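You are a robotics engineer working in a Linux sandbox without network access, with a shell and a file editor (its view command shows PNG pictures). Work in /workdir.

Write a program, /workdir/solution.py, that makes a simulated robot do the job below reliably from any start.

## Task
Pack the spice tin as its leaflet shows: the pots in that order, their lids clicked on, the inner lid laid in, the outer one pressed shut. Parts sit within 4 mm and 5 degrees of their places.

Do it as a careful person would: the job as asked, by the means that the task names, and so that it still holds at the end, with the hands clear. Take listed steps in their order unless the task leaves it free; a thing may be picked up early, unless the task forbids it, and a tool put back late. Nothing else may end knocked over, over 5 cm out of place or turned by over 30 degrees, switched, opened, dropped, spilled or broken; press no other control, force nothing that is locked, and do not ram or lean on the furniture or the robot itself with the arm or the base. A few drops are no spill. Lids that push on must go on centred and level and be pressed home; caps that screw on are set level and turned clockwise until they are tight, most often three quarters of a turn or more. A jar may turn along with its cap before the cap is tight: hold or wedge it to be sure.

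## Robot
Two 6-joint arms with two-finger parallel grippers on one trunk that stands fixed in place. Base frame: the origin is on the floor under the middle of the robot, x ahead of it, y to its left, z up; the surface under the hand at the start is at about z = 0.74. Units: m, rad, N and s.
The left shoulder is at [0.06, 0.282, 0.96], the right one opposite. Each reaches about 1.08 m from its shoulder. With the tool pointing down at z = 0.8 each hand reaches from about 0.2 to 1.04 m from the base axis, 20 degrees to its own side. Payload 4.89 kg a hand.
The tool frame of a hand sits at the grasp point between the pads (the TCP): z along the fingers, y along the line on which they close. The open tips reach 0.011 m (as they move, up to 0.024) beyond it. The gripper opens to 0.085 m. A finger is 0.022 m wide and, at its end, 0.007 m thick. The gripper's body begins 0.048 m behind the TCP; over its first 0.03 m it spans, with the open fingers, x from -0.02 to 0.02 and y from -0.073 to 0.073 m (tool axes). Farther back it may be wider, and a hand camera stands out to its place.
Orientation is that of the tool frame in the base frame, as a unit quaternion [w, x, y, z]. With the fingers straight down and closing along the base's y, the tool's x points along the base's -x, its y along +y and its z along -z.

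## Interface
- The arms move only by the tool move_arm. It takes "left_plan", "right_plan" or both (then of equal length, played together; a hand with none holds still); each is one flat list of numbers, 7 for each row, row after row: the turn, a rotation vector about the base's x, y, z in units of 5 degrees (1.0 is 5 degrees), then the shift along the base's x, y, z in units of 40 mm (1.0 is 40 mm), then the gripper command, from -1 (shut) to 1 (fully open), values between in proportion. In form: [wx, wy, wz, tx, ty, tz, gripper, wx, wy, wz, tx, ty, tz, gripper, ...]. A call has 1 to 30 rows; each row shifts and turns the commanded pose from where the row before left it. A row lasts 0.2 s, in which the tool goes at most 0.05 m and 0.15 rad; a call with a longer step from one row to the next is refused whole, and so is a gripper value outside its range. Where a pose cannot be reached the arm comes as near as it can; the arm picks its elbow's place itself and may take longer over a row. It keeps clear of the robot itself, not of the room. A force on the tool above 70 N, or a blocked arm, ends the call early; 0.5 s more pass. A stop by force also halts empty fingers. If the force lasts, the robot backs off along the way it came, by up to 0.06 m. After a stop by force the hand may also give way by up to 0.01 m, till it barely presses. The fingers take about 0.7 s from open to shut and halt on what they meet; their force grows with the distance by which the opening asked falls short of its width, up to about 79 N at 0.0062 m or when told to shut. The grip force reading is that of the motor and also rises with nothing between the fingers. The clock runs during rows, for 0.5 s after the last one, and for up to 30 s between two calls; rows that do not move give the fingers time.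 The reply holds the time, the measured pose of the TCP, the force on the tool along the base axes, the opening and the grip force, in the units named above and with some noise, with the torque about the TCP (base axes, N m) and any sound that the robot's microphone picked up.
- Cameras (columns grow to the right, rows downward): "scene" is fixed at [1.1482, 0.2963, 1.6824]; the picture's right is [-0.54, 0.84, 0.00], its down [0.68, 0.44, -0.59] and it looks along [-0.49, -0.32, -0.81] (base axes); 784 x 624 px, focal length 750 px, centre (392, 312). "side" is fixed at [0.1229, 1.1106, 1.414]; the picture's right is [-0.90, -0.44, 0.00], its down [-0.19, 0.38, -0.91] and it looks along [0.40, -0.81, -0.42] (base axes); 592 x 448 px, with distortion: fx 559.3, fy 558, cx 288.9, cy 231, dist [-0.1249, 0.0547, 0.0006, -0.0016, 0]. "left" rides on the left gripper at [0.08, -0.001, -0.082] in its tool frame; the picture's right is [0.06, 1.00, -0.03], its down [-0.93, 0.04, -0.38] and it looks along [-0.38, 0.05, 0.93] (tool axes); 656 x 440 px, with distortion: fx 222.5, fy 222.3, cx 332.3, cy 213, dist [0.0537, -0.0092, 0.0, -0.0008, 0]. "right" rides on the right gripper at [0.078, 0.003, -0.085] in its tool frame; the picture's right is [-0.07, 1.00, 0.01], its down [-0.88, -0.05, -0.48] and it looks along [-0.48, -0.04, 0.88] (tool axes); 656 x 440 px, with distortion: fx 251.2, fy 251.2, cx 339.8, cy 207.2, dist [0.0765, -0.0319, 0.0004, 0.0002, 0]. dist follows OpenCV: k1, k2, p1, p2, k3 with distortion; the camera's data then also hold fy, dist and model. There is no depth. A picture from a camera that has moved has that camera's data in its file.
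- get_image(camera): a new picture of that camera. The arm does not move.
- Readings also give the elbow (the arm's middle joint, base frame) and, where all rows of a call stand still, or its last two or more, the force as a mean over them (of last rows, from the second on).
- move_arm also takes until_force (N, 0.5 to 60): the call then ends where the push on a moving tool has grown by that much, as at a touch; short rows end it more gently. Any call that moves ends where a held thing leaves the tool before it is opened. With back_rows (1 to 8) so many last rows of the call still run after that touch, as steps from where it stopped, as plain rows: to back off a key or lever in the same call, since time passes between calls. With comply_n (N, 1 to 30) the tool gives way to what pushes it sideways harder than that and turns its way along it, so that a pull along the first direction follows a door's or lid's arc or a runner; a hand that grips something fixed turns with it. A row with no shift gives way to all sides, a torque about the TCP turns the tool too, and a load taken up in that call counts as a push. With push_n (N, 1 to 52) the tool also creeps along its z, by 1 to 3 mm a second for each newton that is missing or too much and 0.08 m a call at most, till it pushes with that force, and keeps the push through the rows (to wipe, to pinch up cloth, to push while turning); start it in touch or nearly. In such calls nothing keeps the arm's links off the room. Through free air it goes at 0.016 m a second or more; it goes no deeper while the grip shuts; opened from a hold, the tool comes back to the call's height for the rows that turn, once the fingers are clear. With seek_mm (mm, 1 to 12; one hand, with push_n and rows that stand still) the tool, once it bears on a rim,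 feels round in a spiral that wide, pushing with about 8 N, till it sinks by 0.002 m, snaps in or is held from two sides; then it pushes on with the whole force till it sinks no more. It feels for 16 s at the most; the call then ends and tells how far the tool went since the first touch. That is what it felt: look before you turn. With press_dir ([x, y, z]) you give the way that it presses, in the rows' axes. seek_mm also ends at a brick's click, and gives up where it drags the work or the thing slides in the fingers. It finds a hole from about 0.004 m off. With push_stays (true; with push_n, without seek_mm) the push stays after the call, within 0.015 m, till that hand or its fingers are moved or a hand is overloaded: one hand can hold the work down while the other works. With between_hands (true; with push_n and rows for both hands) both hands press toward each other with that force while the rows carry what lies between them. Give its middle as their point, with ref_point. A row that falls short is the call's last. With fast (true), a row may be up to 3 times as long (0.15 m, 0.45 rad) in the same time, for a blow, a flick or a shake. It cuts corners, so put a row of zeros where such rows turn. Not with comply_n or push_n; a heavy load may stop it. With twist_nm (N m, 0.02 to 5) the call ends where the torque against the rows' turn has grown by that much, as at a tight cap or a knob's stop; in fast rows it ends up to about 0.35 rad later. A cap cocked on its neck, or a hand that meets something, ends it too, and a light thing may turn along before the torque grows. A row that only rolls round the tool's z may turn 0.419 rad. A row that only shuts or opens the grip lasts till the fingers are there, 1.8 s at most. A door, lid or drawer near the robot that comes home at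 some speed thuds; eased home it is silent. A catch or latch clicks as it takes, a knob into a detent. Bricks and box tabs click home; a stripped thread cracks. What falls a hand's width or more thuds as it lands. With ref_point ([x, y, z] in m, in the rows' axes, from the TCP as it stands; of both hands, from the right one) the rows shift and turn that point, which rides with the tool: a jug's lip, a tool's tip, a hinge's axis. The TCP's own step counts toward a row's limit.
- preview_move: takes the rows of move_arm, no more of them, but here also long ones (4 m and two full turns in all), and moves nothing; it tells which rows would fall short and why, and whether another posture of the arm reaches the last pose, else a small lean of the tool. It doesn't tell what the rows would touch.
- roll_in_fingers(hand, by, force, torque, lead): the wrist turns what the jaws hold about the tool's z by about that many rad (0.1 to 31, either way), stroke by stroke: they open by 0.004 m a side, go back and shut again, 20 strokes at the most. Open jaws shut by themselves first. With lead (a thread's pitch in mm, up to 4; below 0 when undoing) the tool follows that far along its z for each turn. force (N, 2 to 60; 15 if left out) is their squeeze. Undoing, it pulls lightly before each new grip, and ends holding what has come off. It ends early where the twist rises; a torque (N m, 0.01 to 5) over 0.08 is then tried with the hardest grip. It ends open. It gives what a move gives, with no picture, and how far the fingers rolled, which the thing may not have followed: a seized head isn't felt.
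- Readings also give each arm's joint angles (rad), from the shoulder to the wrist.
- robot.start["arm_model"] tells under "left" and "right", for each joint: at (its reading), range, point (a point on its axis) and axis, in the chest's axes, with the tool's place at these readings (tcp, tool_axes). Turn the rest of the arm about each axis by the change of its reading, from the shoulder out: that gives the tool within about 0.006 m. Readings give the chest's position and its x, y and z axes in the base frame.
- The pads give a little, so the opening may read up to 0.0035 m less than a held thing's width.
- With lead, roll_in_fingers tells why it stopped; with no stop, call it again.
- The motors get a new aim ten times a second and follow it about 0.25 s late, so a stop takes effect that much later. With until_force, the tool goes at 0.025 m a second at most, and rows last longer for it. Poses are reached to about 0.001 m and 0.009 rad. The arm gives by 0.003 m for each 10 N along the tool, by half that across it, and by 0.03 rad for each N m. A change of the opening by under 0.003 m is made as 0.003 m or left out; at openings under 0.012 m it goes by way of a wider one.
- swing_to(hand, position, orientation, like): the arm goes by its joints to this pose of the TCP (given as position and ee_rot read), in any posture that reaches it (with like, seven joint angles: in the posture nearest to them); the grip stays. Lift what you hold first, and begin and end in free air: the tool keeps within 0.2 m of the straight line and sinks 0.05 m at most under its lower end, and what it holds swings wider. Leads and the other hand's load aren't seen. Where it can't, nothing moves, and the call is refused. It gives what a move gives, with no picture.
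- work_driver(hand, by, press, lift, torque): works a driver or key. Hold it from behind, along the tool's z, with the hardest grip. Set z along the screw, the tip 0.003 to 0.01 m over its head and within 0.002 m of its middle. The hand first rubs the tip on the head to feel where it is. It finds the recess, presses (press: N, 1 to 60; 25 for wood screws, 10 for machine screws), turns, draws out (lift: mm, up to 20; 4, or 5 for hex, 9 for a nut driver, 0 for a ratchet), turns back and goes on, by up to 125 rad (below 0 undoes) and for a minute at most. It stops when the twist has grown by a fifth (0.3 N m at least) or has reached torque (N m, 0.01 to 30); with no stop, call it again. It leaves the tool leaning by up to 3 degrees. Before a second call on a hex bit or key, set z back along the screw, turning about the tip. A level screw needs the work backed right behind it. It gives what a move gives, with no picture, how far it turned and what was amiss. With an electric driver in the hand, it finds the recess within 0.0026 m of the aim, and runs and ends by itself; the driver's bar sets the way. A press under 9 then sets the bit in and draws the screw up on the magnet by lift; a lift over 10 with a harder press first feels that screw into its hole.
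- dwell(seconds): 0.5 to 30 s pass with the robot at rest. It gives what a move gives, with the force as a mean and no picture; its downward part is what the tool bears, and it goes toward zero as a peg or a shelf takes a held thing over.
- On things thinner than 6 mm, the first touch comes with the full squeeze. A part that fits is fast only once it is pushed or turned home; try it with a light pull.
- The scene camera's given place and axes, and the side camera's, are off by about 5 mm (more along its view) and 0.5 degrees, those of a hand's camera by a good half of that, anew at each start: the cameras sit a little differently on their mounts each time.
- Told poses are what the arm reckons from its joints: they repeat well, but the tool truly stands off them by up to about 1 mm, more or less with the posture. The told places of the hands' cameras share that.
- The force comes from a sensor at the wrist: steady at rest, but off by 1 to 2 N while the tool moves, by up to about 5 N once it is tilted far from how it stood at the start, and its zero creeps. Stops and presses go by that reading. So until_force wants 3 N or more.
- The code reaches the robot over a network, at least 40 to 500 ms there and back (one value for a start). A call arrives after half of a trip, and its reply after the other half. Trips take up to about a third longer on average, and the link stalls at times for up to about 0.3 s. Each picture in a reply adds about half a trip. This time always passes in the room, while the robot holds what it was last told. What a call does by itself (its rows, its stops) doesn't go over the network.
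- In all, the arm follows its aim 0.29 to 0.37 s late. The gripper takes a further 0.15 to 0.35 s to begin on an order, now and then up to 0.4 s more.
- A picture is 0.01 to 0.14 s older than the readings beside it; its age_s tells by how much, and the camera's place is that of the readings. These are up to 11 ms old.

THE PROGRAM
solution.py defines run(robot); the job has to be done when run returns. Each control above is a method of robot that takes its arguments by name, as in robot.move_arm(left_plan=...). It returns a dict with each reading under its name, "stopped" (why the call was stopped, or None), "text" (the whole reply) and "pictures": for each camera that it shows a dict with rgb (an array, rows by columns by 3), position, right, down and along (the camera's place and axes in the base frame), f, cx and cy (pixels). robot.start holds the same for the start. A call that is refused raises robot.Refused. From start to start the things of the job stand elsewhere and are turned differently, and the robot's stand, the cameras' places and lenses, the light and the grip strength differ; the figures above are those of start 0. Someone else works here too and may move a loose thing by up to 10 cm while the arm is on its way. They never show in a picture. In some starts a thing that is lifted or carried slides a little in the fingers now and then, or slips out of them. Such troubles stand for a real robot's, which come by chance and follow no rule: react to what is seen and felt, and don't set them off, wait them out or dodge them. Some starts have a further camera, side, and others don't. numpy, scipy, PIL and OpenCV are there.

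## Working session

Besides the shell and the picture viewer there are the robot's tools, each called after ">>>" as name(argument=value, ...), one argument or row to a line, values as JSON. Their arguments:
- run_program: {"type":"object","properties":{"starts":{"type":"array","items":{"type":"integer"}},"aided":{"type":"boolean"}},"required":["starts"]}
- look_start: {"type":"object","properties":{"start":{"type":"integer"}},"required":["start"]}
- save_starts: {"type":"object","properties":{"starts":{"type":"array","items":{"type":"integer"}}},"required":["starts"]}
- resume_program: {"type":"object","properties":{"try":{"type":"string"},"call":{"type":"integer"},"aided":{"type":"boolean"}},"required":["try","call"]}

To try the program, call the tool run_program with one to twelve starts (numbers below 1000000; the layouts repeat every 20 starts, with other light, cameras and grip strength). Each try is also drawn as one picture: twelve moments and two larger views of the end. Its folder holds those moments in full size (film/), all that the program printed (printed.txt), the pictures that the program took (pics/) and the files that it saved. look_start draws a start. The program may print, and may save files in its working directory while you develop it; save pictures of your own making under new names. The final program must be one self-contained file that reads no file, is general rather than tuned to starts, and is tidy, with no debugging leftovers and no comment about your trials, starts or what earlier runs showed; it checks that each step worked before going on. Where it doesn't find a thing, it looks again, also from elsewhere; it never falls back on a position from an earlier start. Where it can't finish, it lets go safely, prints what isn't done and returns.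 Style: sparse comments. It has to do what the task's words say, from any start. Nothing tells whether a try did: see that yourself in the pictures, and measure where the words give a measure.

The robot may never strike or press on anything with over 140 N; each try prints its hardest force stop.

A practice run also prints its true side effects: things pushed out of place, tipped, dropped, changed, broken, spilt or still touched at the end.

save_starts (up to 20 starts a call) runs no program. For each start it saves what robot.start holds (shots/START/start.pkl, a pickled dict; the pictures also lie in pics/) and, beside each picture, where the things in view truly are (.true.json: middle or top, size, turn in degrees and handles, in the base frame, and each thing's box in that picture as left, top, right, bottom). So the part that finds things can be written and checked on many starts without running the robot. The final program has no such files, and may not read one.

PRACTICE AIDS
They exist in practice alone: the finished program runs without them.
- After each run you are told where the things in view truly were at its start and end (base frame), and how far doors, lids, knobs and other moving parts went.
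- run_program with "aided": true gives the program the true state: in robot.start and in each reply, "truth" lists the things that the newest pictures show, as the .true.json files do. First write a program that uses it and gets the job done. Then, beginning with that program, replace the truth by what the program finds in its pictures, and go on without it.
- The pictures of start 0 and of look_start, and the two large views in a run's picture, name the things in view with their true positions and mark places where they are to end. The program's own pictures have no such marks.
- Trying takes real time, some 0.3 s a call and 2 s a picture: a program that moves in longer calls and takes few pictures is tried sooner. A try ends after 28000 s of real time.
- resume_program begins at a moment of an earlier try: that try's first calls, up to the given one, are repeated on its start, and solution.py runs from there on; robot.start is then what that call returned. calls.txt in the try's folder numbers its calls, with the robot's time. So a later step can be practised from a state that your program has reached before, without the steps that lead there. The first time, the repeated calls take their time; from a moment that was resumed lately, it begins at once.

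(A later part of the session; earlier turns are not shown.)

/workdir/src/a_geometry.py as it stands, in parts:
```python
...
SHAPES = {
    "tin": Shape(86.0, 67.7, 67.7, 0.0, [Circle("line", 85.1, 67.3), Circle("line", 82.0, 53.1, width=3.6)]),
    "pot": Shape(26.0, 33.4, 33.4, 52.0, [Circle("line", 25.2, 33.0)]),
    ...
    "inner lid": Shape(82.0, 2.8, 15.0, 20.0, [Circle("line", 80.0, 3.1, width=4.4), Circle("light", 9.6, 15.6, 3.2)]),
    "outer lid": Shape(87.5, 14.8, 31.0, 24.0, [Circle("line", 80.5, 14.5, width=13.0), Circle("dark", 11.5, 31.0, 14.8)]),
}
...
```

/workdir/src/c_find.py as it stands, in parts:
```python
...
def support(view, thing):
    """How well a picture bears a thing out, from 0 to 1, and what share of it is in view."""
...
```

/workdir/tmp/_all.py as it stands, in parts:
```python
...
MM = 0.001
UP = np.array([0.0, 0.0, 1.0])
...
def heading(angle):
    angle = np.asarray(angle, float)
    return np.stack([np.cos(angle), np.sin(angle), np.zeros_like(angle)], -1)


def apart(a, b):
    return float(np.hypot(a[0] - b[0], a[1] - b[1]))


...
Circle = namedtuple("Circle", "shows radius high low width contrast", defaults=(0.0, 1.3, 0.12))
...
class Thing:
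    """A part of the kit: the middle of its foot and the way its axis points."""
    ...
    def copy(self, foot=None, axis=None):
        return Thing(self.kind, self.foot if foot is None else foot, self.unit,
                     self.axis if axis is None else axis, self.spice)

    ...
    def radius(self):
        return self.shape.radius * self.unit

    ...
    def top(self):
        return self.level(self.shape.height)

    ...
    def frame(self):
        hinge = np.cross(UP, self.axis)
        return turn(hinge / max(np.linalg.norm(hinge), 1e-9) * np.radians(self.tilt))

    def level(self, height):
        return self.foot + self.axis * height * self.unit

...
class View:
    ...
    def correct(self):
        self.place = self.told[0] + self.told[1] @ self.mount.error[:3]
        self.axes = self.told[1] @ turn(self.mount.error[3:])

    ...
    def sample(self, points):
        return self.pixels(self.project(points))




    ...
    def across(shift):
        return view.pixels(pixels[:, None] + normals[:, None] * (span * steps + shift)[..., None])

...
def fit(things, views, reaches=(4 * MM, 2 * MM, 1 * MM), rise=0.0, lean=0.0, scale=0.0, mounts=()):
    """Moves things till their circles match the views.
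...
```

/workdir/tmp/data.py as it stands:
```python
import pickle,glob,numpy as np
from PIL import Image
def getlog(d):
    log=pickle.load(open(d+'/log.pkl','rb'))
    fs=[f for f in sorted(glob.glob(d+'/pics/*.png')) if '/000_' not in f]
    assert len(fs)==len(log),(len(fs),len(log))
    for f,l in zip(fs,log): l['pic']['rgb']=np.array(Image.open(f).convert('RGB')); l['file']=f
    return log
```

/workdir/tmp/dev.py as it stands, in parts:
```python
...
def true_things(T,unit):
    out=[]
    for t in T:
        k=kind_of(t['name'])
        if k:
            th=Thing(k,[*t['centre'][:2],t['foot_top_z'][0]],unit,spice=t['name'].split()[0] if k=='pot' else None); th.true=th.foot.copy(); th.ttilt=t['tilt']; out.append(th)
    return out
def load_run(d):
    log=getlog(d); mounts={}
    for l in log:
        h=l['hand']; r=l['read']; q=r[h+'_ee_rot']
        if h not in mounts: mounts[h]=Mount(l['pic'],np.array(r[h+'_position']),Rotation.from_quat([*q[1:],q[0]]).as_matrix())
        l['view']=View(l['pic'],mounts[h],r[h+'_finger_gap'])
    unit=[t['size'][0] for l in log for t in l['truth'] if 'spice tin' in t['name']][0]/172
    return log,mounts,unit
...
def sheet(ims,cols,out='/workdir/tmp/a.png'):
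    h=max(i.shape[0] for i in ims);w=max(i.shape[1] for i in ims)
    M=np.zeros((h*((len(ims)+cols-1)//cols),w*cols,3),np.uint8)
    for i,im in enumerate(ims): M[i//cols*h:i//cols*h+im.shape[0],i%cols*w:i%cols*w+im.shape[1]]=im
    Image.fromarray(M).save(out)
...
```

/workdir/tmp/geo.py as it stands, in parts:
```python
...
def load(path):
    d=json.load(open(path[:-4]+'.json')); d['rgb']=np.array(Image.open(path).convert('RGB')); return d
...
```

View /workdir/tmp/a.png

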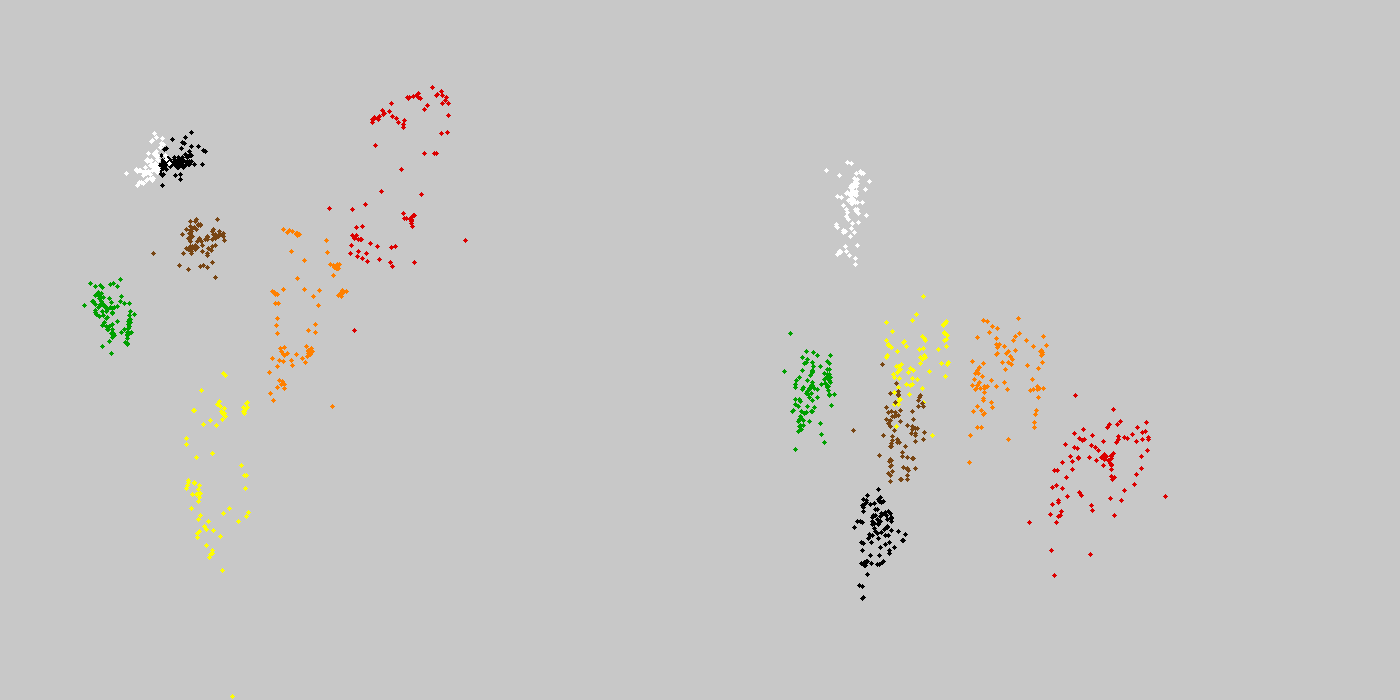

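```bash
cd /workdir && cat > src/d_leaflet.py <<'E'


# ---------------------------------------------------------------- the leaflet

# Places on the sheet in sheet widths, from the middle of its lower edge: across, up, radius.
DRAWINGS = [(u, v, 0.071) for u in (-0.359, -0.121, 0.119) for v in (0.308, 0.517)] + [
    (0.359, 0.517, 0.08), (-0.240, 0.119, 0.089), (0.239, 0.110, 0.081)]
RING = np.radians(30 + 60 * np.arange(6))
FROM_ABOVE = [(0.239 + 0.049 * np.cos(angle), 0.110 + 0.049 * np.sin(angle), 0.014) for angle in RING]
STEP_ICONS = [(u, 0.626, 0.007) for u in (-0.155, -0.091, -0.026, 0.084, 0.149, 0.215, 0.454)]
SHEET_HEIGHT = 0.72


def disc(u, v, radius):
    turns = np.arange(24)
    return np.array([u, v]) + radius * np.sqrt(turns / 23)[:, None] * heading(2.4 * turns)[:, :2]


class Leaflet:
    """The sheet on its stand; pose is x, y, z of its lower edge's middle, turn, slope and width."""

    def __init__(self, pose):
        self.pose = np.asarray(pose, float)
        facing, slope = self.pose[..., 3], self.pose[..., 4:5]
        self.across = heading(facing - np.pi / 2)
        self.upward = heading(facing) * np.cos(slope) + UP * np.sin(slope)

    def at(self, places):
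        u, v = np.asarray(places, float).T[..., None]
        return self.pose[..., None, :3] + self.pose[..., None, 5:] * (
            u * self.across[..., None, :] + v * self.upward[..., None, :])

    def distance(self, points):
        offset, width = points - self.pose[:3], self.pose[5]
        return np.max([offset @ np.cross(self.across, self.upward), np.abs(offset @ self.across) - width / 2,
                       offset[:, 2] - SHEET_HEIGHT * width * self.upward[2]], 0)

    def likeness(self, views):
        """Correlation of the pictures with white paper, darker drawings and a darker surround."""
        out, run = heading(np.arange(12) * np.pi / 6)[:, :2], np.linspace(0.03, 0.97, 16)
        border = np.array([(share - 0.5, 0) for share in run] + [(u, 0.5 * share) for u in (-0.5, 0.5) for share in run])
        inward = np.repeat([(0, 1), (1, 0), (-1, 0)], len(run), 0)
        dark = np.vstack([(u, v) + share * r * out for u, v, r in DRAWINGS for share in (0.6, 0.9)]
                         + [border - gap * inward for gap in (0.008, 0.03)])
        white = np.vstack([(u, v) + share * r * out for u, v, r in DRAWINGS for share in (1.1, 1.3)]
                          + [border + gap * inward for gap in (0.008, 0.035)])
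        expected, total = np.repeat([0.0, 1.0], [len(dark), len(white)]), 0.0
        for view in views:
            colours, seen = view.sample(self.at(np.vstack([dark, white])))
            count = seen.sum(-1, keepdims=True) + 1e-6
            a, b = [seen * (x - np.sum(x * seen, -1, keepdims=True) / count) for x in (colours.min(-1), expected)]
            total += np.sum(a * b, -1) / np.sqrt(np.sum(a * a, -1) * np.sum(b * b, -1) + 1) * seen.mean(-1) ** 0.25
        return total / len(views)


def find_leaflet(views, tin):
    grid = np.meshgrid(tin.foot[0] + np.arange(0.08, 0.34, 0.015), tin.foot[1] + np.arange(-0.3, 0.3, 0.015), tin.foot[2],
                       np.radians(np.arange(-30, 31, 7.5)), np.radians(60), 0.425)
    poses, steps = np.stack(grid, -1).reshape(-1, 6), np.array([0.01, 0.01, 0.003, 0.06, 0.02, 0.02])
    scores = np.concatenate([Leaflet(part).likeness(views) for part in np.array_split(poses, 20)])
    found = []
    for pose in poses[np.argsort(-scores)[:5]]:
        best = minimize(lambda x: 0.001 * x[2:] @ x[2:] - Leaflet(pose + x * steps).likeness(views), np.zeros(6),
                        method="Nelder-Mead", options=dict(initial_simplex=np.eye(7, 6), xatol=0.03, maxfev=400))
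        found.append((-best.fun, Leaflet(pose + best.x * steps)))
    return max(found, key=lambda pair: pair[0])
E
cat > tmp/t.py <<'E'
exec(open('/workdir/tmp/dev.py').read())
ims=[]
for s in (2,3,5,6,10,13):
    log,mounts,unit=load_run(f'runs/009_start{s}')
    tin=[t for l in log for t in true_things(l['truth'],unit) if t.kind=='tin'][0]
    v=log[4]['view']; t0=time.time()
    sc,L=find_leaflet([v],tin); print(s,'%.2f'%sc,(L.pose[:3]-tin.foot)*1e3,np.degrees(L.pose[3:5]),L.pose[5],'%.1fs'%(time.time()-t0))
    sc2,L2=find_leaflet([log[3]['view']],tin); print('    survey only %.2f'%sc2,(L2.pose[:3]-tin.foot)*1e3,np.degrees(L2.pose[3:5]),L2.pose[5], ' wrong view %.2f'%find_leaflet([log[0]['view']],tin)[0])
    U,V=np.meshgrid(np.linspace(-.55,.55,660),np.linspace(.75,-.05,480))
    c,seen=v.sample(L.at(np.c_[U.ravel(),V.ravel()]).reshape(480,660,3)); im=np.clip(c*1.4,0,255).astype(np.uint8)
    for u,w,r in FROM_ABOVE+STEP_ICONS+DRAWINGS: cv2.circle(im,(int((u+.55)*600),int((.75-w)*600)),int(r*600),(255,0,255),1)
    ims.append(im)
sheet(ims,3)
E
python tmp/t.py
```

```text
2 0.84 [208.13 -93.6    0.24] [13.23 61.1 ] 0.39300471117267477 0.9s
    survey only 0.75 [206.96 -94.78   0.17] [13.55 60.31] 0.39330406601084716  wrong view 0.39
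3 0.80 [145.5  -83.69  -0.08] [-5.35 59.96] 0.4113524207849589 0.9s
    survey only 0.73 [145.33 -82.64   1.59] [-5.43 59.59] 0.4110873194570012  wrong view 0.47
5 0.83 [ 205.07 -174.54   -0.81] [ 3.11 59.74] 0.4053936437282019 0.9s
    survey only 0.77 [ 205.48 -176.31   -0.88] [ 3.4  59.77] 0.40693198011593074  wrong view 0.65
6 0.83 [ 202.87 -101.32    1.31] [-7.56 59.97] 0.4264220252395431 0.8s
    survey only 0.71 [ 200.69 -104.68    1.73] [-7.5 60. ] 0.4256105761381785  wrong view 0.56
10 0.81 [ 188.33 -254.85   -0.8 ] [-0.76 60.48] 0.3856608624172238 0.9s
    survey only 0.67 [ 188.12 -259.65   -1.89] [-0.83 60.29] 0.38764840685936647  wrong view 0.35
13 0.85 [191.51 -14.12  -1.76] [-2.38 59.04] 0.4164344092185456 0.9s
    survey only 0.72 [190.68 -14.96   1.08] [-2.19 60.73] 0.4116199173320707  wrong view 0.48
```

View /workdir/tmp/a.png

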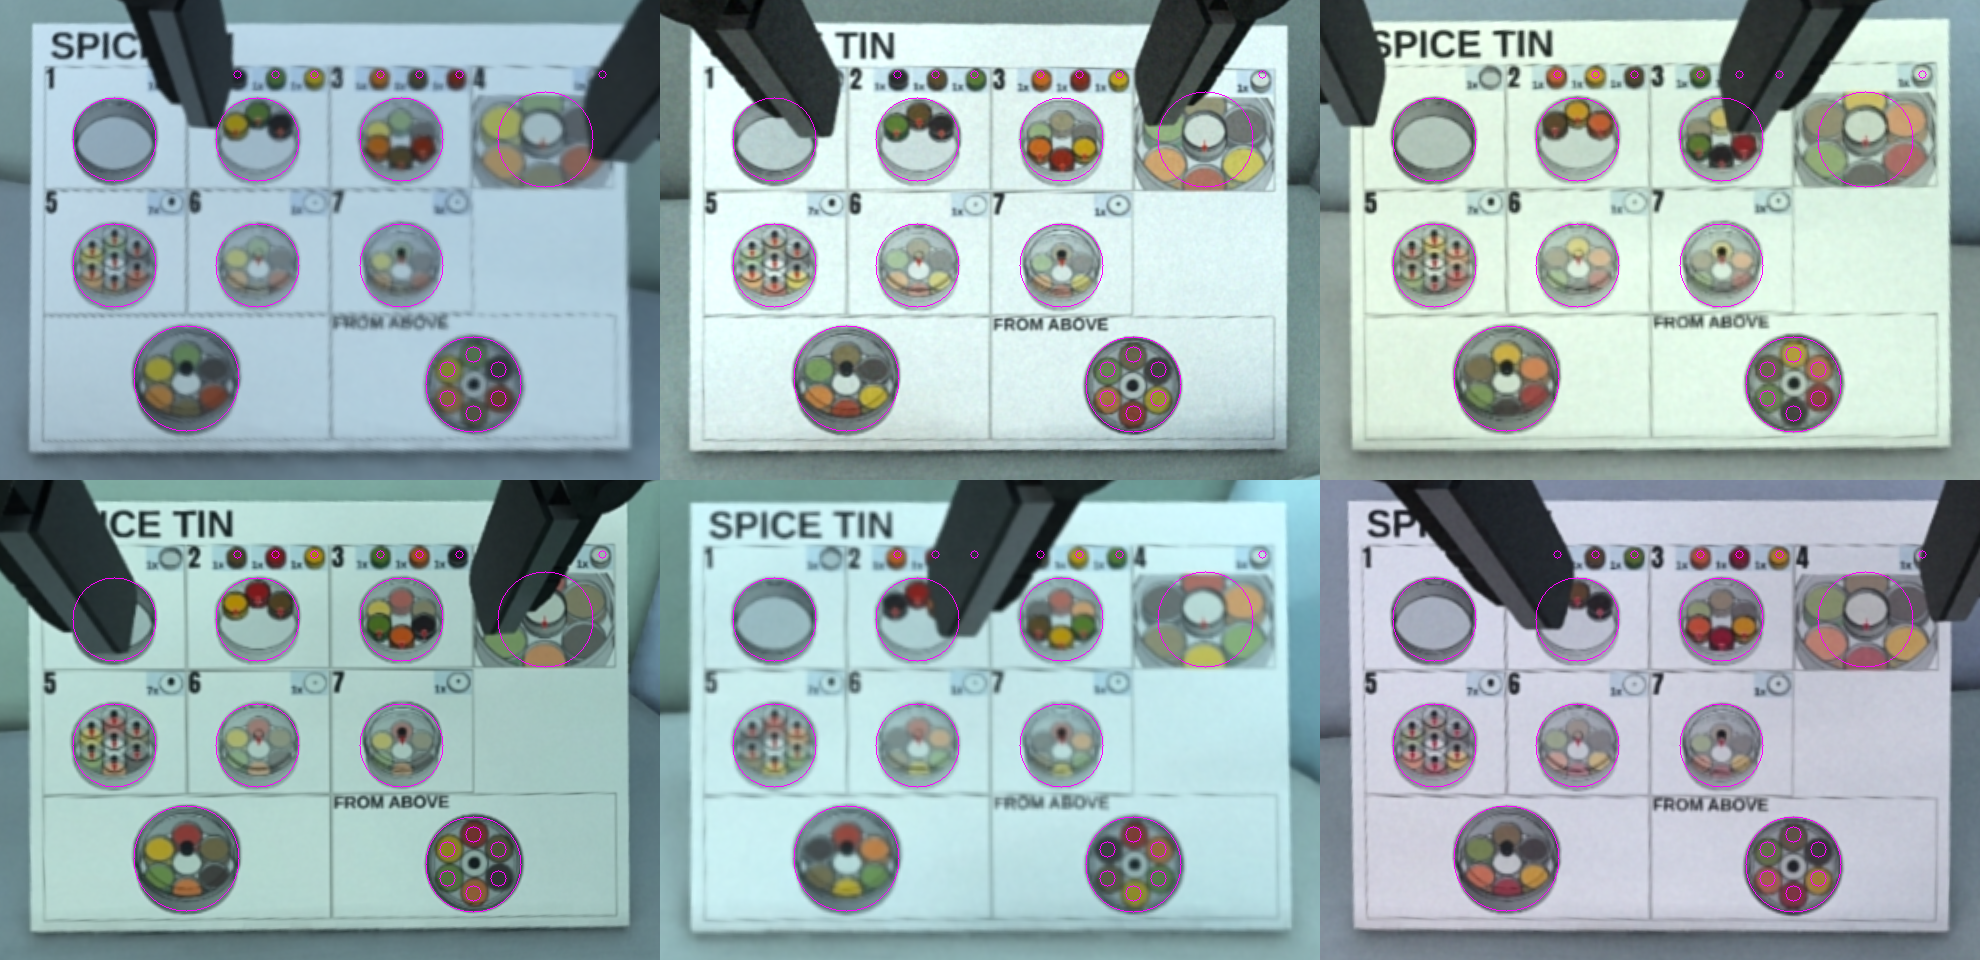

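```bash
cd /workdir && cat >> src/c_find.py <<'E'


SPICES = {"orange": (135, 74, 38), "red": (100, 32, 33), "brown": (67, 57, 42), "green": (73, 95, 49),
          "black": (31, 30, 33), "yellow": (135, 111, 25), "white": (141, 157, 164)}


def tone(colours):
    """Lightness, redness and yellowness."""
    red, green, blue = np.moveaxis(np.log(np.asarray(colours, float) + 30), -1, 0)
    return np.stack([0.3 * (red + green), 1.2 * (red - green), 0.6 * (green - blue)], -1)


def spice_tone(view, pot):
    colours, seen = view.sample(pot.level(27.4) + disc(0, 0, 14 * pot.unit) @ pot.frame[:, :2].T)
    return tone(np.median(colours[seen] if seen.any() else colours, 0))


def disc(x, y, radius):
    turns = np.arange(40)
    return np.array([x, y]) + radius * np.sqrt(turns / 39)[:, None] * heading(2.4 * turns)[:, :2]
E
python - <<'E'
s=open('/workdir/src/d_leaflet.py').read()
a=s.index('def disc'); b=s.index('class Leaflet')
s=s[:a]+s[b:]
s=s.replace("for angle in RING]\n","for angle in RING] + [\n    (0.239, 0.110, 0.019)]\n")
s=s.replace("np.arange(-0.3, 0.3, 0.015), tin.foot[2],\n                       np.radians(np.arange(-30, 31, 7.5)), np.radians(60), 0.425)","np.arange(-0.36, 0.3, 0.015),\n                       tin.foot[2], np.radians(np.arange(-30, 31, 7.5)), np.radians(60), 0.41)")
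s+='''

def read_order(view, leaflet, patches):
    """The spices that these seven patches show, or None where they are not all in plain view."""
    samples = [view.sample(leaflet.at(disc(*patch))) for patch in patches]
    if not all(seen.all() for _, seen in samples):
        return None
    printed, real = tone([np.median(colours, 0) for colours, _ in samples]), tone(list(SPICES.values()))
    printed, real = [(tones - tones.mean(0)) / (tones.std(0) + 1e-6) for tones in (printed, real)]
    costs = np.sum((printed[:, None] - real) ** 2, -1)
    rows, columns = linear_sum_assignment(costs)
    return [list(SPICES)[column] for column in columns] if costs[rows, columns].max() < 2.0 else None
'''
open('/workdir/src/d_leaflet.py','w').write(s)
E
cat > tmp/t.py <<'E'
exec(open('/workdir/tmp/dev.py').read())
import itertools
P=np.array(list(itertools.permutations(range(7))))
def marg(view,leaflet,patches):
    samples = [view.sample(leaflet.at(disc(*patch))) for patch in patches]
    printed, real = tone([np.median(colours, 0) for colours, _ in samples]), tone(list(SPICES.values()))
    printed, real = [(tones - tones.mean(0)) / (tones.std(0) + 1e-6) for tones in (printed, real)]
    costs = np.sum((printed[:, None] - real) ** 2, -1); c=costs[np.arange(7),P]; o=np.argsort(c.sum(1))
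    return [list(SPICES)[i][:3] for i in P[o[0]]],c.sum(1)[o[:2]],round(c[o[0]].max(),2)
real=tone(list(SPICES.values())); own=[];oth=[]
for s in (2,3,5,6,10,13):
    log,mounts,unit=load_run(f'runs/009_start{s}')
    tin=[t for l in log for t in true_things(l['truth'],unit) if t.kind=='tin'][0]
    v=log[4]['view']; sc,L=find_leaflet([v],tin)
    print(s,*marg(v,L,FROM_ABOVE),'|',*marg(v,L,STEP_ICONS))
    for l in log:
        for t in true_things(l['truth'],unit):
            if t.kind=='pot' and support(l['view'],t)[1]>0.8 and apart(t.foot,l['view'].place)<1.2*(l['view'].place[2]-t.top[2]):
                d=np.linalg.norm(real-spice_tone(l['view'],t),axis=1); i=list(SPICES).index(t.spice); own.append(d[i]); oth.append(np.delete(d,i).min())
                if oth[-1]<own[-1]+0.05: print('  close',s,l['hand'],l['tag'],t,d)
print(np.percentile(own,[50,90,99,100]),np.percentile(oth,[0,1,10,50]))
E
python tmp/t.py
```

```text
2 ['bla', 'gre', 'yel', 'ora', 'bro', 'red', 'whi'] [0.81 4.31] 0.33 | ['bla', 'gre', 'yel', 'ora', 'whi', 'red', 'bro'] [5.99 6.9 ] 3.41
  close 2 left calib yellow pot [0.29 0.77 0.55 0.68 0.85 0.25 0.66]
  close 2 left A [0.524, -0.07, 0.773] yellow pot [0.26 0.74 0.5  0.65 0.8  0.24 0.66]
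  close 2 left B [0.524, -0.07, 0.773] yellow pot [0.26 0.73 0.48 0.64 0.78 0.23 0.66]
3 ['bla', 'bro', 'gre', 'ora', 'red', 'yel', 'whi'] [0.39 4.01] 0.19 | ['bla', 'bro', 'gre', 'ora', 'red', 'yel', 'whi'] [0.35 4.31] 0.11
  close 3 right B [0.591, -0.196, 0.767] brown pot [0.61 0.83 0.15 0.44 0.18 0.65 0.58]
5 ['ora', 'yel', 'bro', 'gre', 'bla', 'red', 'whi'] [0.25 4.09] 0.09 | ['ora', 'yel', 'red', 'gre', 'bla', 'bro', 'whi'] [6.2  6.77] 3.17
6 ['bro', 'red', 'yel', 'gre', 'ora', 'bla', 'whi'] [0.13 3.63] 0.04 | ['bro', 'red', 'yel', 'gre', 'ora', 'bla', 'whi'] [0.12 3.91] 0.03
10 ['ora', 'red', 'bla', 'bro', 'yel', 'gre', 'whi'] [0.21 3.78] 0.05 | ['ora', 'red', 'bro', 'bla', 'yel', 'gre', 'whi'] [6.42 7.98] 4.0
13 ['bla', 'bro', 'gre', 'ora', 'red', 'yel', 'whi'] [1.02 4.75] 0.3 | ['bla', 'bro', 'gre', 'ora', 'red', 'yel', 'whi'] [5.94 6.27] 3.95
  close 13 left B [0.767, 0.14, 0.775] brown pot [0.58 0.77 0.18 0.51 0.21 0.66 0.65]
[0.09 0.18 0.24 0.28] [0.18 0.22 0.29 0.38]
```

```bash
cd /workdir && for s in 2 3 5 6; do grep settle runs/009_start$s/printed.txt | sed 's/settle//' | tr '\n' ' '; echo; done; sed -n 1,32p runs/005_start0/printed.txt | cut -c1-210
```

```text
 [-0.4 -0.6  0.2]  [0.2 0.5 0.3]  [-0.5 -0.1 -0.4]  [-0.4 -0.1 -0.3]  [0.4 0.7 0.6]  [ 0.4 -0.7 -0.4] 
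 [-0.3 -0.2  1.9]  [-0.3 -0.2 -0.7]  [-0.3 -0.2 -0.6]  [0.3 0.4 0.3]  [-0.1 -0.4  0.4]  [0.4 0.5 0.2] 
 [-1.   0.  -0.7]  [0.7 0.3 0.3]  [ 0.2 -0.7  0. ]  [-0.4  0.7 -0.3]  [ 0.  -0.6 -0.4]  [0.6 0.4 0.8] 
 [0.1 0.6 0.2]  [0.  0.7 0.4]  [ 0.4 -0.3  0.2]  [ 0.4 -0.3  0.3]  [-0.5 -0.6 -0.8]  [-0.2  0.9  0.4] 
 t 2.1 p [ 0.4544 -0.4124  1.0997] err mm [ 4.4  7.6 -0.3] rot [ 0.46 -0.46  0.  ] F [0.3, -1.2, -1.3] M [0.18, 0.04, -0.01] gap 0.0851 0.1 {'stopped': 'stopped in row 5 (right hand): the arm was blocked; the c
brown t 5.2 p [ 0.7287 -0.1229  0.8799] err mm [-0.3 -0.9 -0.1] rot [0.11 0.   0.  ] F [0.2, 0.1, 0.1] M [-0.03, 0.01, -0.01] gap 0.0662 0.1 {'stops so far': 1}
down t 7.3 p [ 0.7292 -0.1222  0.7984] err mm [ 0.2 -0.2 -0.1] rot [-0.11  0.    0.  ] F [0.6, -0.7, 0.4] M [0.11, 0.09, -0.01] gap 0.0662 0.1 {'stops so far': 1}
grip t 9.1 p [ 0.729  -0.1232  0.7988] err mm [ 0.  -1.2  0.3] rot [-0.11  0.    0.  ] F [0.7, -0.5, 0.1] M [0.07, 0.09, -0.01] gap 0.0514 20.1 {'stops so far': 1}
lift t 10.9 p [ 0.729  -0.1224  0.8802] err mm [ 0.  -0.4  0.2] rot [-0.11  0.    0.  ] F [0.7, -0.4, -1.0] M [0.06, 0.1, -0.02] gap 0.0514 20.3 {'stops so far': 1}
over t 13.4 p [ 0.7637 -0.0123  0.8799] err mm [ 0.2 -0.4 -0.1] rot [ 0.  0. -0.] F [0.4, -1.2, 0.1] M [0.17, 0.04, -0.01] gap 0.0514 20.3 {'stops so far': 1}
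   truth {'name': 'brown cumin pot', 'centre': [0.764, -0.011, 0.847], 'size': [0.052, 0.052, 0.033], 'yaw': 33.0, 'tilt': 0, 'foot_top_z': [0.831, 0.864]}
lower t 15.6 p [ 0.7632 -0.0118  0.837 ] err mm [-0.3  0.1  0.1] rot [ 0.  0. -0.] F [0.6, -1.1, -0.3] M [0.15, 0.07, -0.01] gap 0.0514 20.1 {'stops so far': 1}
insert t 20.2 p [ 0.7636 -0.0118  0.8024] err mm [0.1 0.1 6.9] rot [ 0.  0. -0.] F [-0.2, -1.3, 0.2] M [0.14, -0.03, 0.0] gap 0.0514 20.8 {'stopped': "stopped in row 20 (left hand): the force on the tool change
   truth {'name': 'brown cumin pot', 'centre': [0.764, -0.011, 0.77], 'size': [0.052, 0.052, 0.033], 'yaw': 33.0, 'tilt': 0, 'foot_top_z': [0.753, 0.787]}
release t 22.6 p [ 0.7634 -0.0126  0.8024] err mm [-0.2 -0.8  0. ] rot [0. 0. 0.] F [0.0, -0.9, 0.1] M [0.12, 0.02, 0.0] gap 0.057 0.1 {'stops so far': 1}
up t 24.2 p [ 0.763  -0.0118  0.8806] err mm [-0.6  0.   0.6] rot [0. 0. 0.] F [0.1, -1.1, -0.2] M [0.14, 0.02, -0.02] gap 0.057 0.1 {'stops so far': 1}
red t 27.8 p [ 0.588  -0.1021  0.88  ] err mm [-1.  -1.1  0. ] rot [-0.02 -0.26  0.03] F [1.2, -0.5, 0.2] M [0.07, 0.14, -0.01] gap 0.0655 0.0 {'stops so far': 1}
down t 30.0 p [ 0.5878 -0.1021  0.7979] err mm [-1.2 -1.1 -0.6] rot [-0.06 -0.15 -0.23] F [0.1, -0.8, -0.1] M [0.1, 0.01, 0.01] gap 0.0655 0.2 {'stops so far': 1}
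grip t 32.0 p [ 0.5878 -0.1016  0.7981] err mm [-1.2 -0.6 -0.4] rot [-0.06 -0.15 -0.23] F [-0.1, -0.8, -0.1] M [0.12, -0.01, 0.01] gap 0.0507 21.5 {'stops so far': 1}
lift t 33.8 p [ 0.5883 -0.1015  0.8797] err mm [-0.7 -0.5 -0.3] rot [-0.12 -0.3  -0.23] F [0.3, -0.7, -0.6] M [0.1, 0.05, -0.01] gap 0.0507 21.4 {'stops so far': 1}
over t 36.1 p [0.7894 0.0337 0.8799] err mm [-0.6 -0.3 -0.1] rot [-0.11 -0.23  0.11] F [0.3, -0.5, 0.0] M [0.06, 0.04, -0.02] gap 0.0507 21.1 {'stops so far': 1}
   truth {'name': 'red chilli pot', 'centre': [0.791, 0.035, 0.848], 'size': [0.052, 0.052, 0.033], 'yaw': 48.0, 'tilt': 0, 'foot_top_z': [0.831, 0.865]}
lower t 38.3 p [0.7893 0.0335 0.837 ] err mm [-0.7 -0.5  0.1] rot [-0.11 -0.11  0.11] F [0.2, -0.8, -0.3] M [0.11, 0.03, -0.01] gap 0.0507 21.3 {'stops so far': 1}
insert t 42.5 p [0.7899 0.0337 0.8077] err mm [-0.1 -0.3 12.2] rot [-0.23 -0.11  0.11] F [0.5, -0.8, 0.7] M [0.07, 0.05, -0.02] gap 0.0507 21.3 {'stopped': "stopped in row 17 (left hand): the force on the tool 
   truth {'name': 'red chilli pot', 'centre': [0.791, 0.034, 0.776], 'size': [0.052, 0.052, 0.033], 'yaw': 48.0, 'tilt': 0, 'foot_top_z': [0.759, 0.792]}
release t 44.7 p [0.7889 0.0333 0.8079] err mm [-1.  -0.4  0.2] rot [0. 0. 0.] F [0.6, -0.2, 0.1] M [0.03, 0.07, -0.02] gap 0.057 0.1 {'stops so far': 1}
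up t 46.4 p [0.7893 0.0337 0.8795] err mm [-0.6  0.  -0.5] rot [0. 0. 0.] F [0.4, -0.3, 0.2] M [0.04, 0.05, -0.02] gap 0.057 0.0 {'stops so far': 1}
orange t 48.4 p [0.5786 0.0602 0.88  ] err mm [-1.4 -0.8  0. ] rot [ 0.   -0.23  0.11] F [0.5, -0.4, -0.3] M [0.06, 0.08, -0.02] gap 0.0659 0.0 {'stops so far': 1}
down t 50.6 p [0.5787 0.0603 0.7989] err mm [-1.3 -0.7  0.4] rot [0.11 0.   0.11] F [0.5, -0.6, -0.5] M [0.07, 0.07, -0.01] gap 0.0659 0.1 {'stops so far': 1}
grip t 52.4 p [0.5787 0.0605 0.7992] err mm [-1.3 -0.5  0.7] rot [ 0.   -0.11 -0.34] F [0.6, -0.8, 0.1] M [0.09, 0.03, 0.0] gap 0.0514 15.6 {'stops so far': 1}
lift t 54.2 p [0.579  0.0602 0.8803] err mm [-1.  -0.8  0.3] rot [ 0.   -0.11 -0.34] F [0.8, -0.7, -0.5] M [0.09, 0.11, -0.01] gap 0.0514 16.2 {'stops so far': 1}
over t 56.6 p [0.7624 0.0793 0.8801] err mm [-1.1 -0.6  0.1] rot [0.03 0.41 0.  ] F [0.4, 0.5, -0.2] M [-0.08, 0.08, -0.02] gap 0.0514 16.2 {'stops so far': 1}
   truth {'name': 'orange lentil pot', 'centre': [0.764, 0.081, 0.847], 'size': [0.052, 0.052, 0.033], 'yaw': 153.0, 'tilt': 0, 'foot_top_z': [0.83, 0.864]}
lower t 58.8 p [0.7623 0.0796 0.8377] err mm [-1.2 -0.3  0.8] rot [ 0.08  0.31 -0.1 ] F [0.7, -0.7, 0.5] M [0.09, 0.08, 0.0] gap 0.0514 15.9 {'stops so far': 1}
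insert t 63.1 p [0.7631 0.0798 0.8076] err mm [-0.4 -0.1 12.1] rot [-0.02  0.26 -0.1 ] F [0.8, -1.3, 1.1] M [0.15, 0.04, -0.02] gap 0.0514 16.3 {'stopped': "stopped in row 18 (left hand): the force on the tool 
   truth {'name': 'orange lentil pot', 'centre': [0.764, 0.081, 0.775], 'size': [0.052, 0.052, 0.033], 'yaw': 153.0, 'tilt': 0, 'foot_top_z': [0.758, 0.791]}
```

```bash
cd /workdir && sed -n 1,26p runs/007_start0/printed.txt | cut -c1-230
```

```text
 t 153.4 p [ 0.4498 -0.3002  1.0496] err mm [-0.2 -0.2 -0.4] rot [ 0.   -0.23  0.  ] F [-0.2, -2.0, -0.4] M [0.27, -0.05, -0.01] gap 0.0851 0.0 {'stops so far': 1}
lid t 155.8 p [0.5546 0.2381 0.8699] err mm [-0.4  0.1 -0.1] rot [-0.23 -0.34 -0.11] F [0.3, -1.1, -0.1] M [0.15, 0.03, -0.01] gap 0.0296 0.0 {'stops so far': 1}
down t 158.0 p [0.555  0.2374 0.7828] err mm [ 0.  -0.6  0. ] rot [-0.11 -0.11 -0.11] F [0.2, 0.1, 1.0] M [-0.02, 0.04, 0.0] gap 0.0296 0.1 {'stops so far': 1}
grip t 160.0 p [0.555  0.2374 0.783 ] err mm [ 0.  -0.6  0.2] rot [-0.11 -0.11 -0.11] F [0.2, 0.1, 1.1] M [-0.02, 0.04, 0.0] gap 0.0129 78.8 {'stops so far': 1}
lift t 161.8 p [0.5554 0.2382 0.8702] err mm [0.4 0.2 0.2] rot [-0.11 -0.11 -0.11] F [0.8, -0.8, -1.4] M [0.1, 0.13, 0.0] gap 0.0129 78.9 {'stops so far': 1}
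over t 164.2 p [0.7896 0.0321 0.8697] err mm [-0.4 -0.9 -0.3] rot [ 0.   -0.11 -0.11] F [0.5, -0.4, 0.3] M [0.04, 0.06, 0.0] gap 0.0129 78.9 {'stops so far': 1}
lower t 165.4 p [0.7901 0.0326 0.8253] err mm [ 0.1 -0.4  0.3] rot [-0.11 -0.11 -0.11] F [0.5, -0.5, -0.4] M [0.06, 0.07, -0.01] gap 0.0129 78.2 {'stops so far': 1}
touch t 168.5 p [0.7902 0.0327 0.816 ] err mm [ 0.2 -0.3 11. ] rot [-0.11 -0.11 -0.11] F [0.7, 0.1, 0.7] M [-0.02, 0.1, 0.0] gap 0.0129 78.4 {'stopped': "stopped in row 12 (left hand): the force on the tool changed by as much as w
pull t 170.3 p [0.7901 0.0325 0.8219] err mm [-0.1 -0.2 -0.1] rot [0. 0. 0.] F [0.1, -0.8, -0.3] M [0.1, 0.0, 0.0] gap 0.0129 78.8 {'stops so far': 1}
{'name': 'red chilli pot', 'centre': [0.79, 0.034, 0.77], 'size': [0.052, 0.052, 0.033], 'yaw': 46.0, 'tilt': 0, 'foot_top_z': [0.753, 0.787]}
back t 172.1 p [0.7902 0.0325 0.8163] err mm [ 0.  -0.2  0.3] rot [0. 0. 0.] F [0.1, -0.8, 0.6] M [0.11, 0.0, -0.01] gap 0.0129 78.3 {'stops so far': 1}
press t 173.9 p [0.7906 0.0323 0.816 ] err mm [ 0.4 -0.4  4.3] rot [-0.   -0.11  0.  ] F [-0.5, -0.1, 8.1] M [0.09, 0.08, -0.02] gap 0.0129 78.8 {'stops so far': 1}
pull t 175.7 p [0.7898 0.0332 0.8222] err mm [-0.4  0.5  0.2] rot [0. 0. 0.] F [0.2, -0.6, -0.7] M [0.08, 0.01, -0.02] gap 0.0129 79.1 {'stops so far': 1}
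{'name': 'red chilli pot', 'centre': [0.79, 0.034, 0.77], 'size': [0.052, 0.052, 0.033], 'yaw': 46.0, 'tilt': 0, 'foot_top_z': [0.753, 0.787]}
back t 177.5 p [0.7898 0.0332 0.8159] err mm [-0.4  0.5 -0.1] rot [0. 0. 0.] F [0.4, -0.3, 0.9] M [0.03, 0.06, 0.01] gap 0.0129 79.0 {'stops so far': 1}
press t 179.5 p [0.7911 0.0328 0.8156] err mm [0.9 0.1 8.2] rot [-0.   -0.11  0.  ] F [-1.6, 0.6, 16.6] M [0.07, 0.17, 0.01] gap 0.0129 78.7 {'stops so far': 1}
pull t 181.6 p [0.7903 0.0333 0.8219] err mm [ 0.1  0.6 -0.1] rot [0. 0. 0.] F [0.5, -1.0, -0.2] M [0.13, 0.07, -0.03] gap 0.0129 78.4 {'stops so far': 1}
{'name': 'red chilli pot', 'centre': [0.79, 0.034, 0.77], 'size': [0.052, 0.052, 0.033], 'yaw': 46.0, 'tilt': 0, 'foot_top_z': [0.753, 0.787]}
back t 183.3 p [0.7902 0.0335 0.8162] err mm [0.  0.8 0.2] rot [0. 0. 0.] F [1.4, 0.4, 0.8] M [-0.07, 0.18, 0.01] gap 0.0129 78.6 {'stops so far': 1}
press t 185.5 p [0.7913 0.0327 0.8155] err mm [ 1.1  0.  12.5] rot [-0.   -0.23  0.  ] F [-0.5, 0.8, 22.9] M [0.05, 0.22, 0.0] gap 0.0129 78.8 {'stops so far': 1}
pull t 187.8 p [0.7898 0.0328 0.822 ] err mm [-0.4  0.1  0. ] rot [0. 0. 0.] F [0.6, -0.6, -1.0] M [0.09, 0.07, -0.02] gap 0.0129 78.2 {'stops so far': 1}
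{'name': 'red chilli pot', 'centre': [0.79, 0.034, 0.77], 'size': [0.052, 0.052, 0.033], 'yaw': 46.0, 'tilt': 0, 'foot_top_z': [0.753, 0.787]}
back t 189.6 p [0.7898 0.0328 0.8163] err mm [-0.4  0.1  0.3] rot [0. 0. 0.] F [0.6, -0.2, 0.0] M [0.03, 0.07, -0.01] gap 0.0129 79.1 {'stops so far': 1}
press t 192.0 p [0.7912 0.0325 0.8154] err mm [ 1.  -0.2 16.7] rot [-0.11 -0.34 -0.11] F [-3.2, 1.1, 31.0] M [0.07, 0.32, -0.03] gap 0.0129 78.3 {'stops so far': 1}
pull t 194.2 p [0.7903 0.033  0.8212] err mm [ 0.1  0.3 -0.8] rot [0. 0. 0.] F [-0.2, -0.4, -0.6] M [0.06, -0.03, -0.01] gap 0.0129 78.6 {'stops so far': 1}
{'name': 'red chilli pot', 'centre': [0.79, 0.034, 0.77], 'size': [0.052, 0.052, 0.033], 'yaw': 46.0, 'tilt': 0, 'foot_top_z': [0.753, 0.787]}
```

```bash
cd /workdir && ls src && cat > tmp/t.py <<'E'
exec(open('/workdir/tmp/dev.py').read())
from collections import defaultdict
cal=pickle.load(open('tmp/cal.pkl','rb')); stat=defaultdict(list)
OL={2:(.673,-.441),5:(.655,-.326),6:(.760,-.342),13:(.842,-.328)}
for s in (2,3,5,6,10,13):
    log,mounts,unit=load_run(f'runs/009_start{s}')
    for h in mounts: mounts[h].error=cal[s,h][0]
    unit=cal[s,'left'][1]
    for l in log: l['view'].correct()
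    tin=[t for l in log for t in true_things(l['truth'],unit) if t.kind=='tin'][0]
    jobs=[(tin,h,c) for h in mounts for c in (Circle('light',85.9,67.3,67.3),*tin.shape.circles)]
    if s in OL:
        o=Thing('outer lid',[*OL[s],tin.foot[2]],unit); jobs+=[(o,'right',c) for c in o.shape.circles]
    for t,h,c in jobs:
        o=t.copy(); o.shape=t.shape._replace(circles=[c])
        vs=[l['view'] for l in log if l['hand']==h and apart(l['view'].place,t.foot)<0.26]
        fit([o],vs,(3*MM,2*MM,2*MM,MM,MM,MM),rise=0.005,scale=0.05)
        stat[t.kind,c.radius].append([c.radius*o.unit/unit,(o.level(c.high)[2]-t.foot[2])/unit,np.mean([support(v,o)[0] for v in vs])])
for k,v in stat.items(): print(k,len(v),np.median(v,0),np.std(v,0))
E
python tmp/t.py
```

```text
a_geometry.py
b_fit.py
c_find.py
d_leaflet.py
('tin', 85.9) 12 [85.95 66.94  0.67] [0.15 0.6  0.04]
('tin', 85.1) 12 [84.96 67.02  0.71] [0.09 0.5  0.06]
('tin', 82.0) 12 [82.08 52.93  0.33] [0.16 0.59 0.04]
('outer lid', 80.5) 4 [80.15 15.05  0.74] [0.16 0.61 0.01]
('outer lid', 11.5) 4 [11.05 30.72  0.4 ] [0.05 0.57 0.05]
```

```bash
cd /workdir && python - <<'E'
s=open('/workdir/src/a_geometry.py').read()
s=s.replace('[Circle("line", 85.1, 67.3), Circle("line", 82.0, 53.1, width=3.6)]','[Circle("light", 86.0, 67.1, 67.1), Circle("line", 85.0, 67.1),\n                                         Circle("line", 82.1, 53.0, width=3.6)]')
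s=s.replace('[Circle("line", 80.5, 14.5, width=13.0), Circle("dark", 11.5, 31.0, 14.8)]','[Circle("line", 80.2, 15.0, width=13.0), Circle("dark", 11.1, 30.8, 14.8)]')
open('/workdir/src/a_geometry.py','w').write(s)
E
cat > tmp/t.py <<'E'
exec(open('/workdir/tmp/dev.py').read())
ims=[]
for f in ['006_start0/pics/112_left','006_start0/pics/122_left','006_start0/pics/142_left','006_start0/pics/145_left','007_start0/pics/113_left','007_start0/pics/157_left','007_start0/pics/150_left','007_start0/pics/188_left','008_start0/pics/114_left','008_start0/pics/124_left','008_start0/pics/148_right','008_start0/pics/161_left']:
    im=np.array(Image.open(f'runs/{f}.png').convert('RGB'))
    im=im[150:370,180:480] if '008' not in f else im[0:440,30:630]
    ims.append(cv2.resize(np.clip(im*1.5,0,255).astype(np.uint8),(495,363),interpolation=cv2.INTER_CUBIC))
sheet(ims,4)
E
python tmp/t.py
```

```text
(no output)
```

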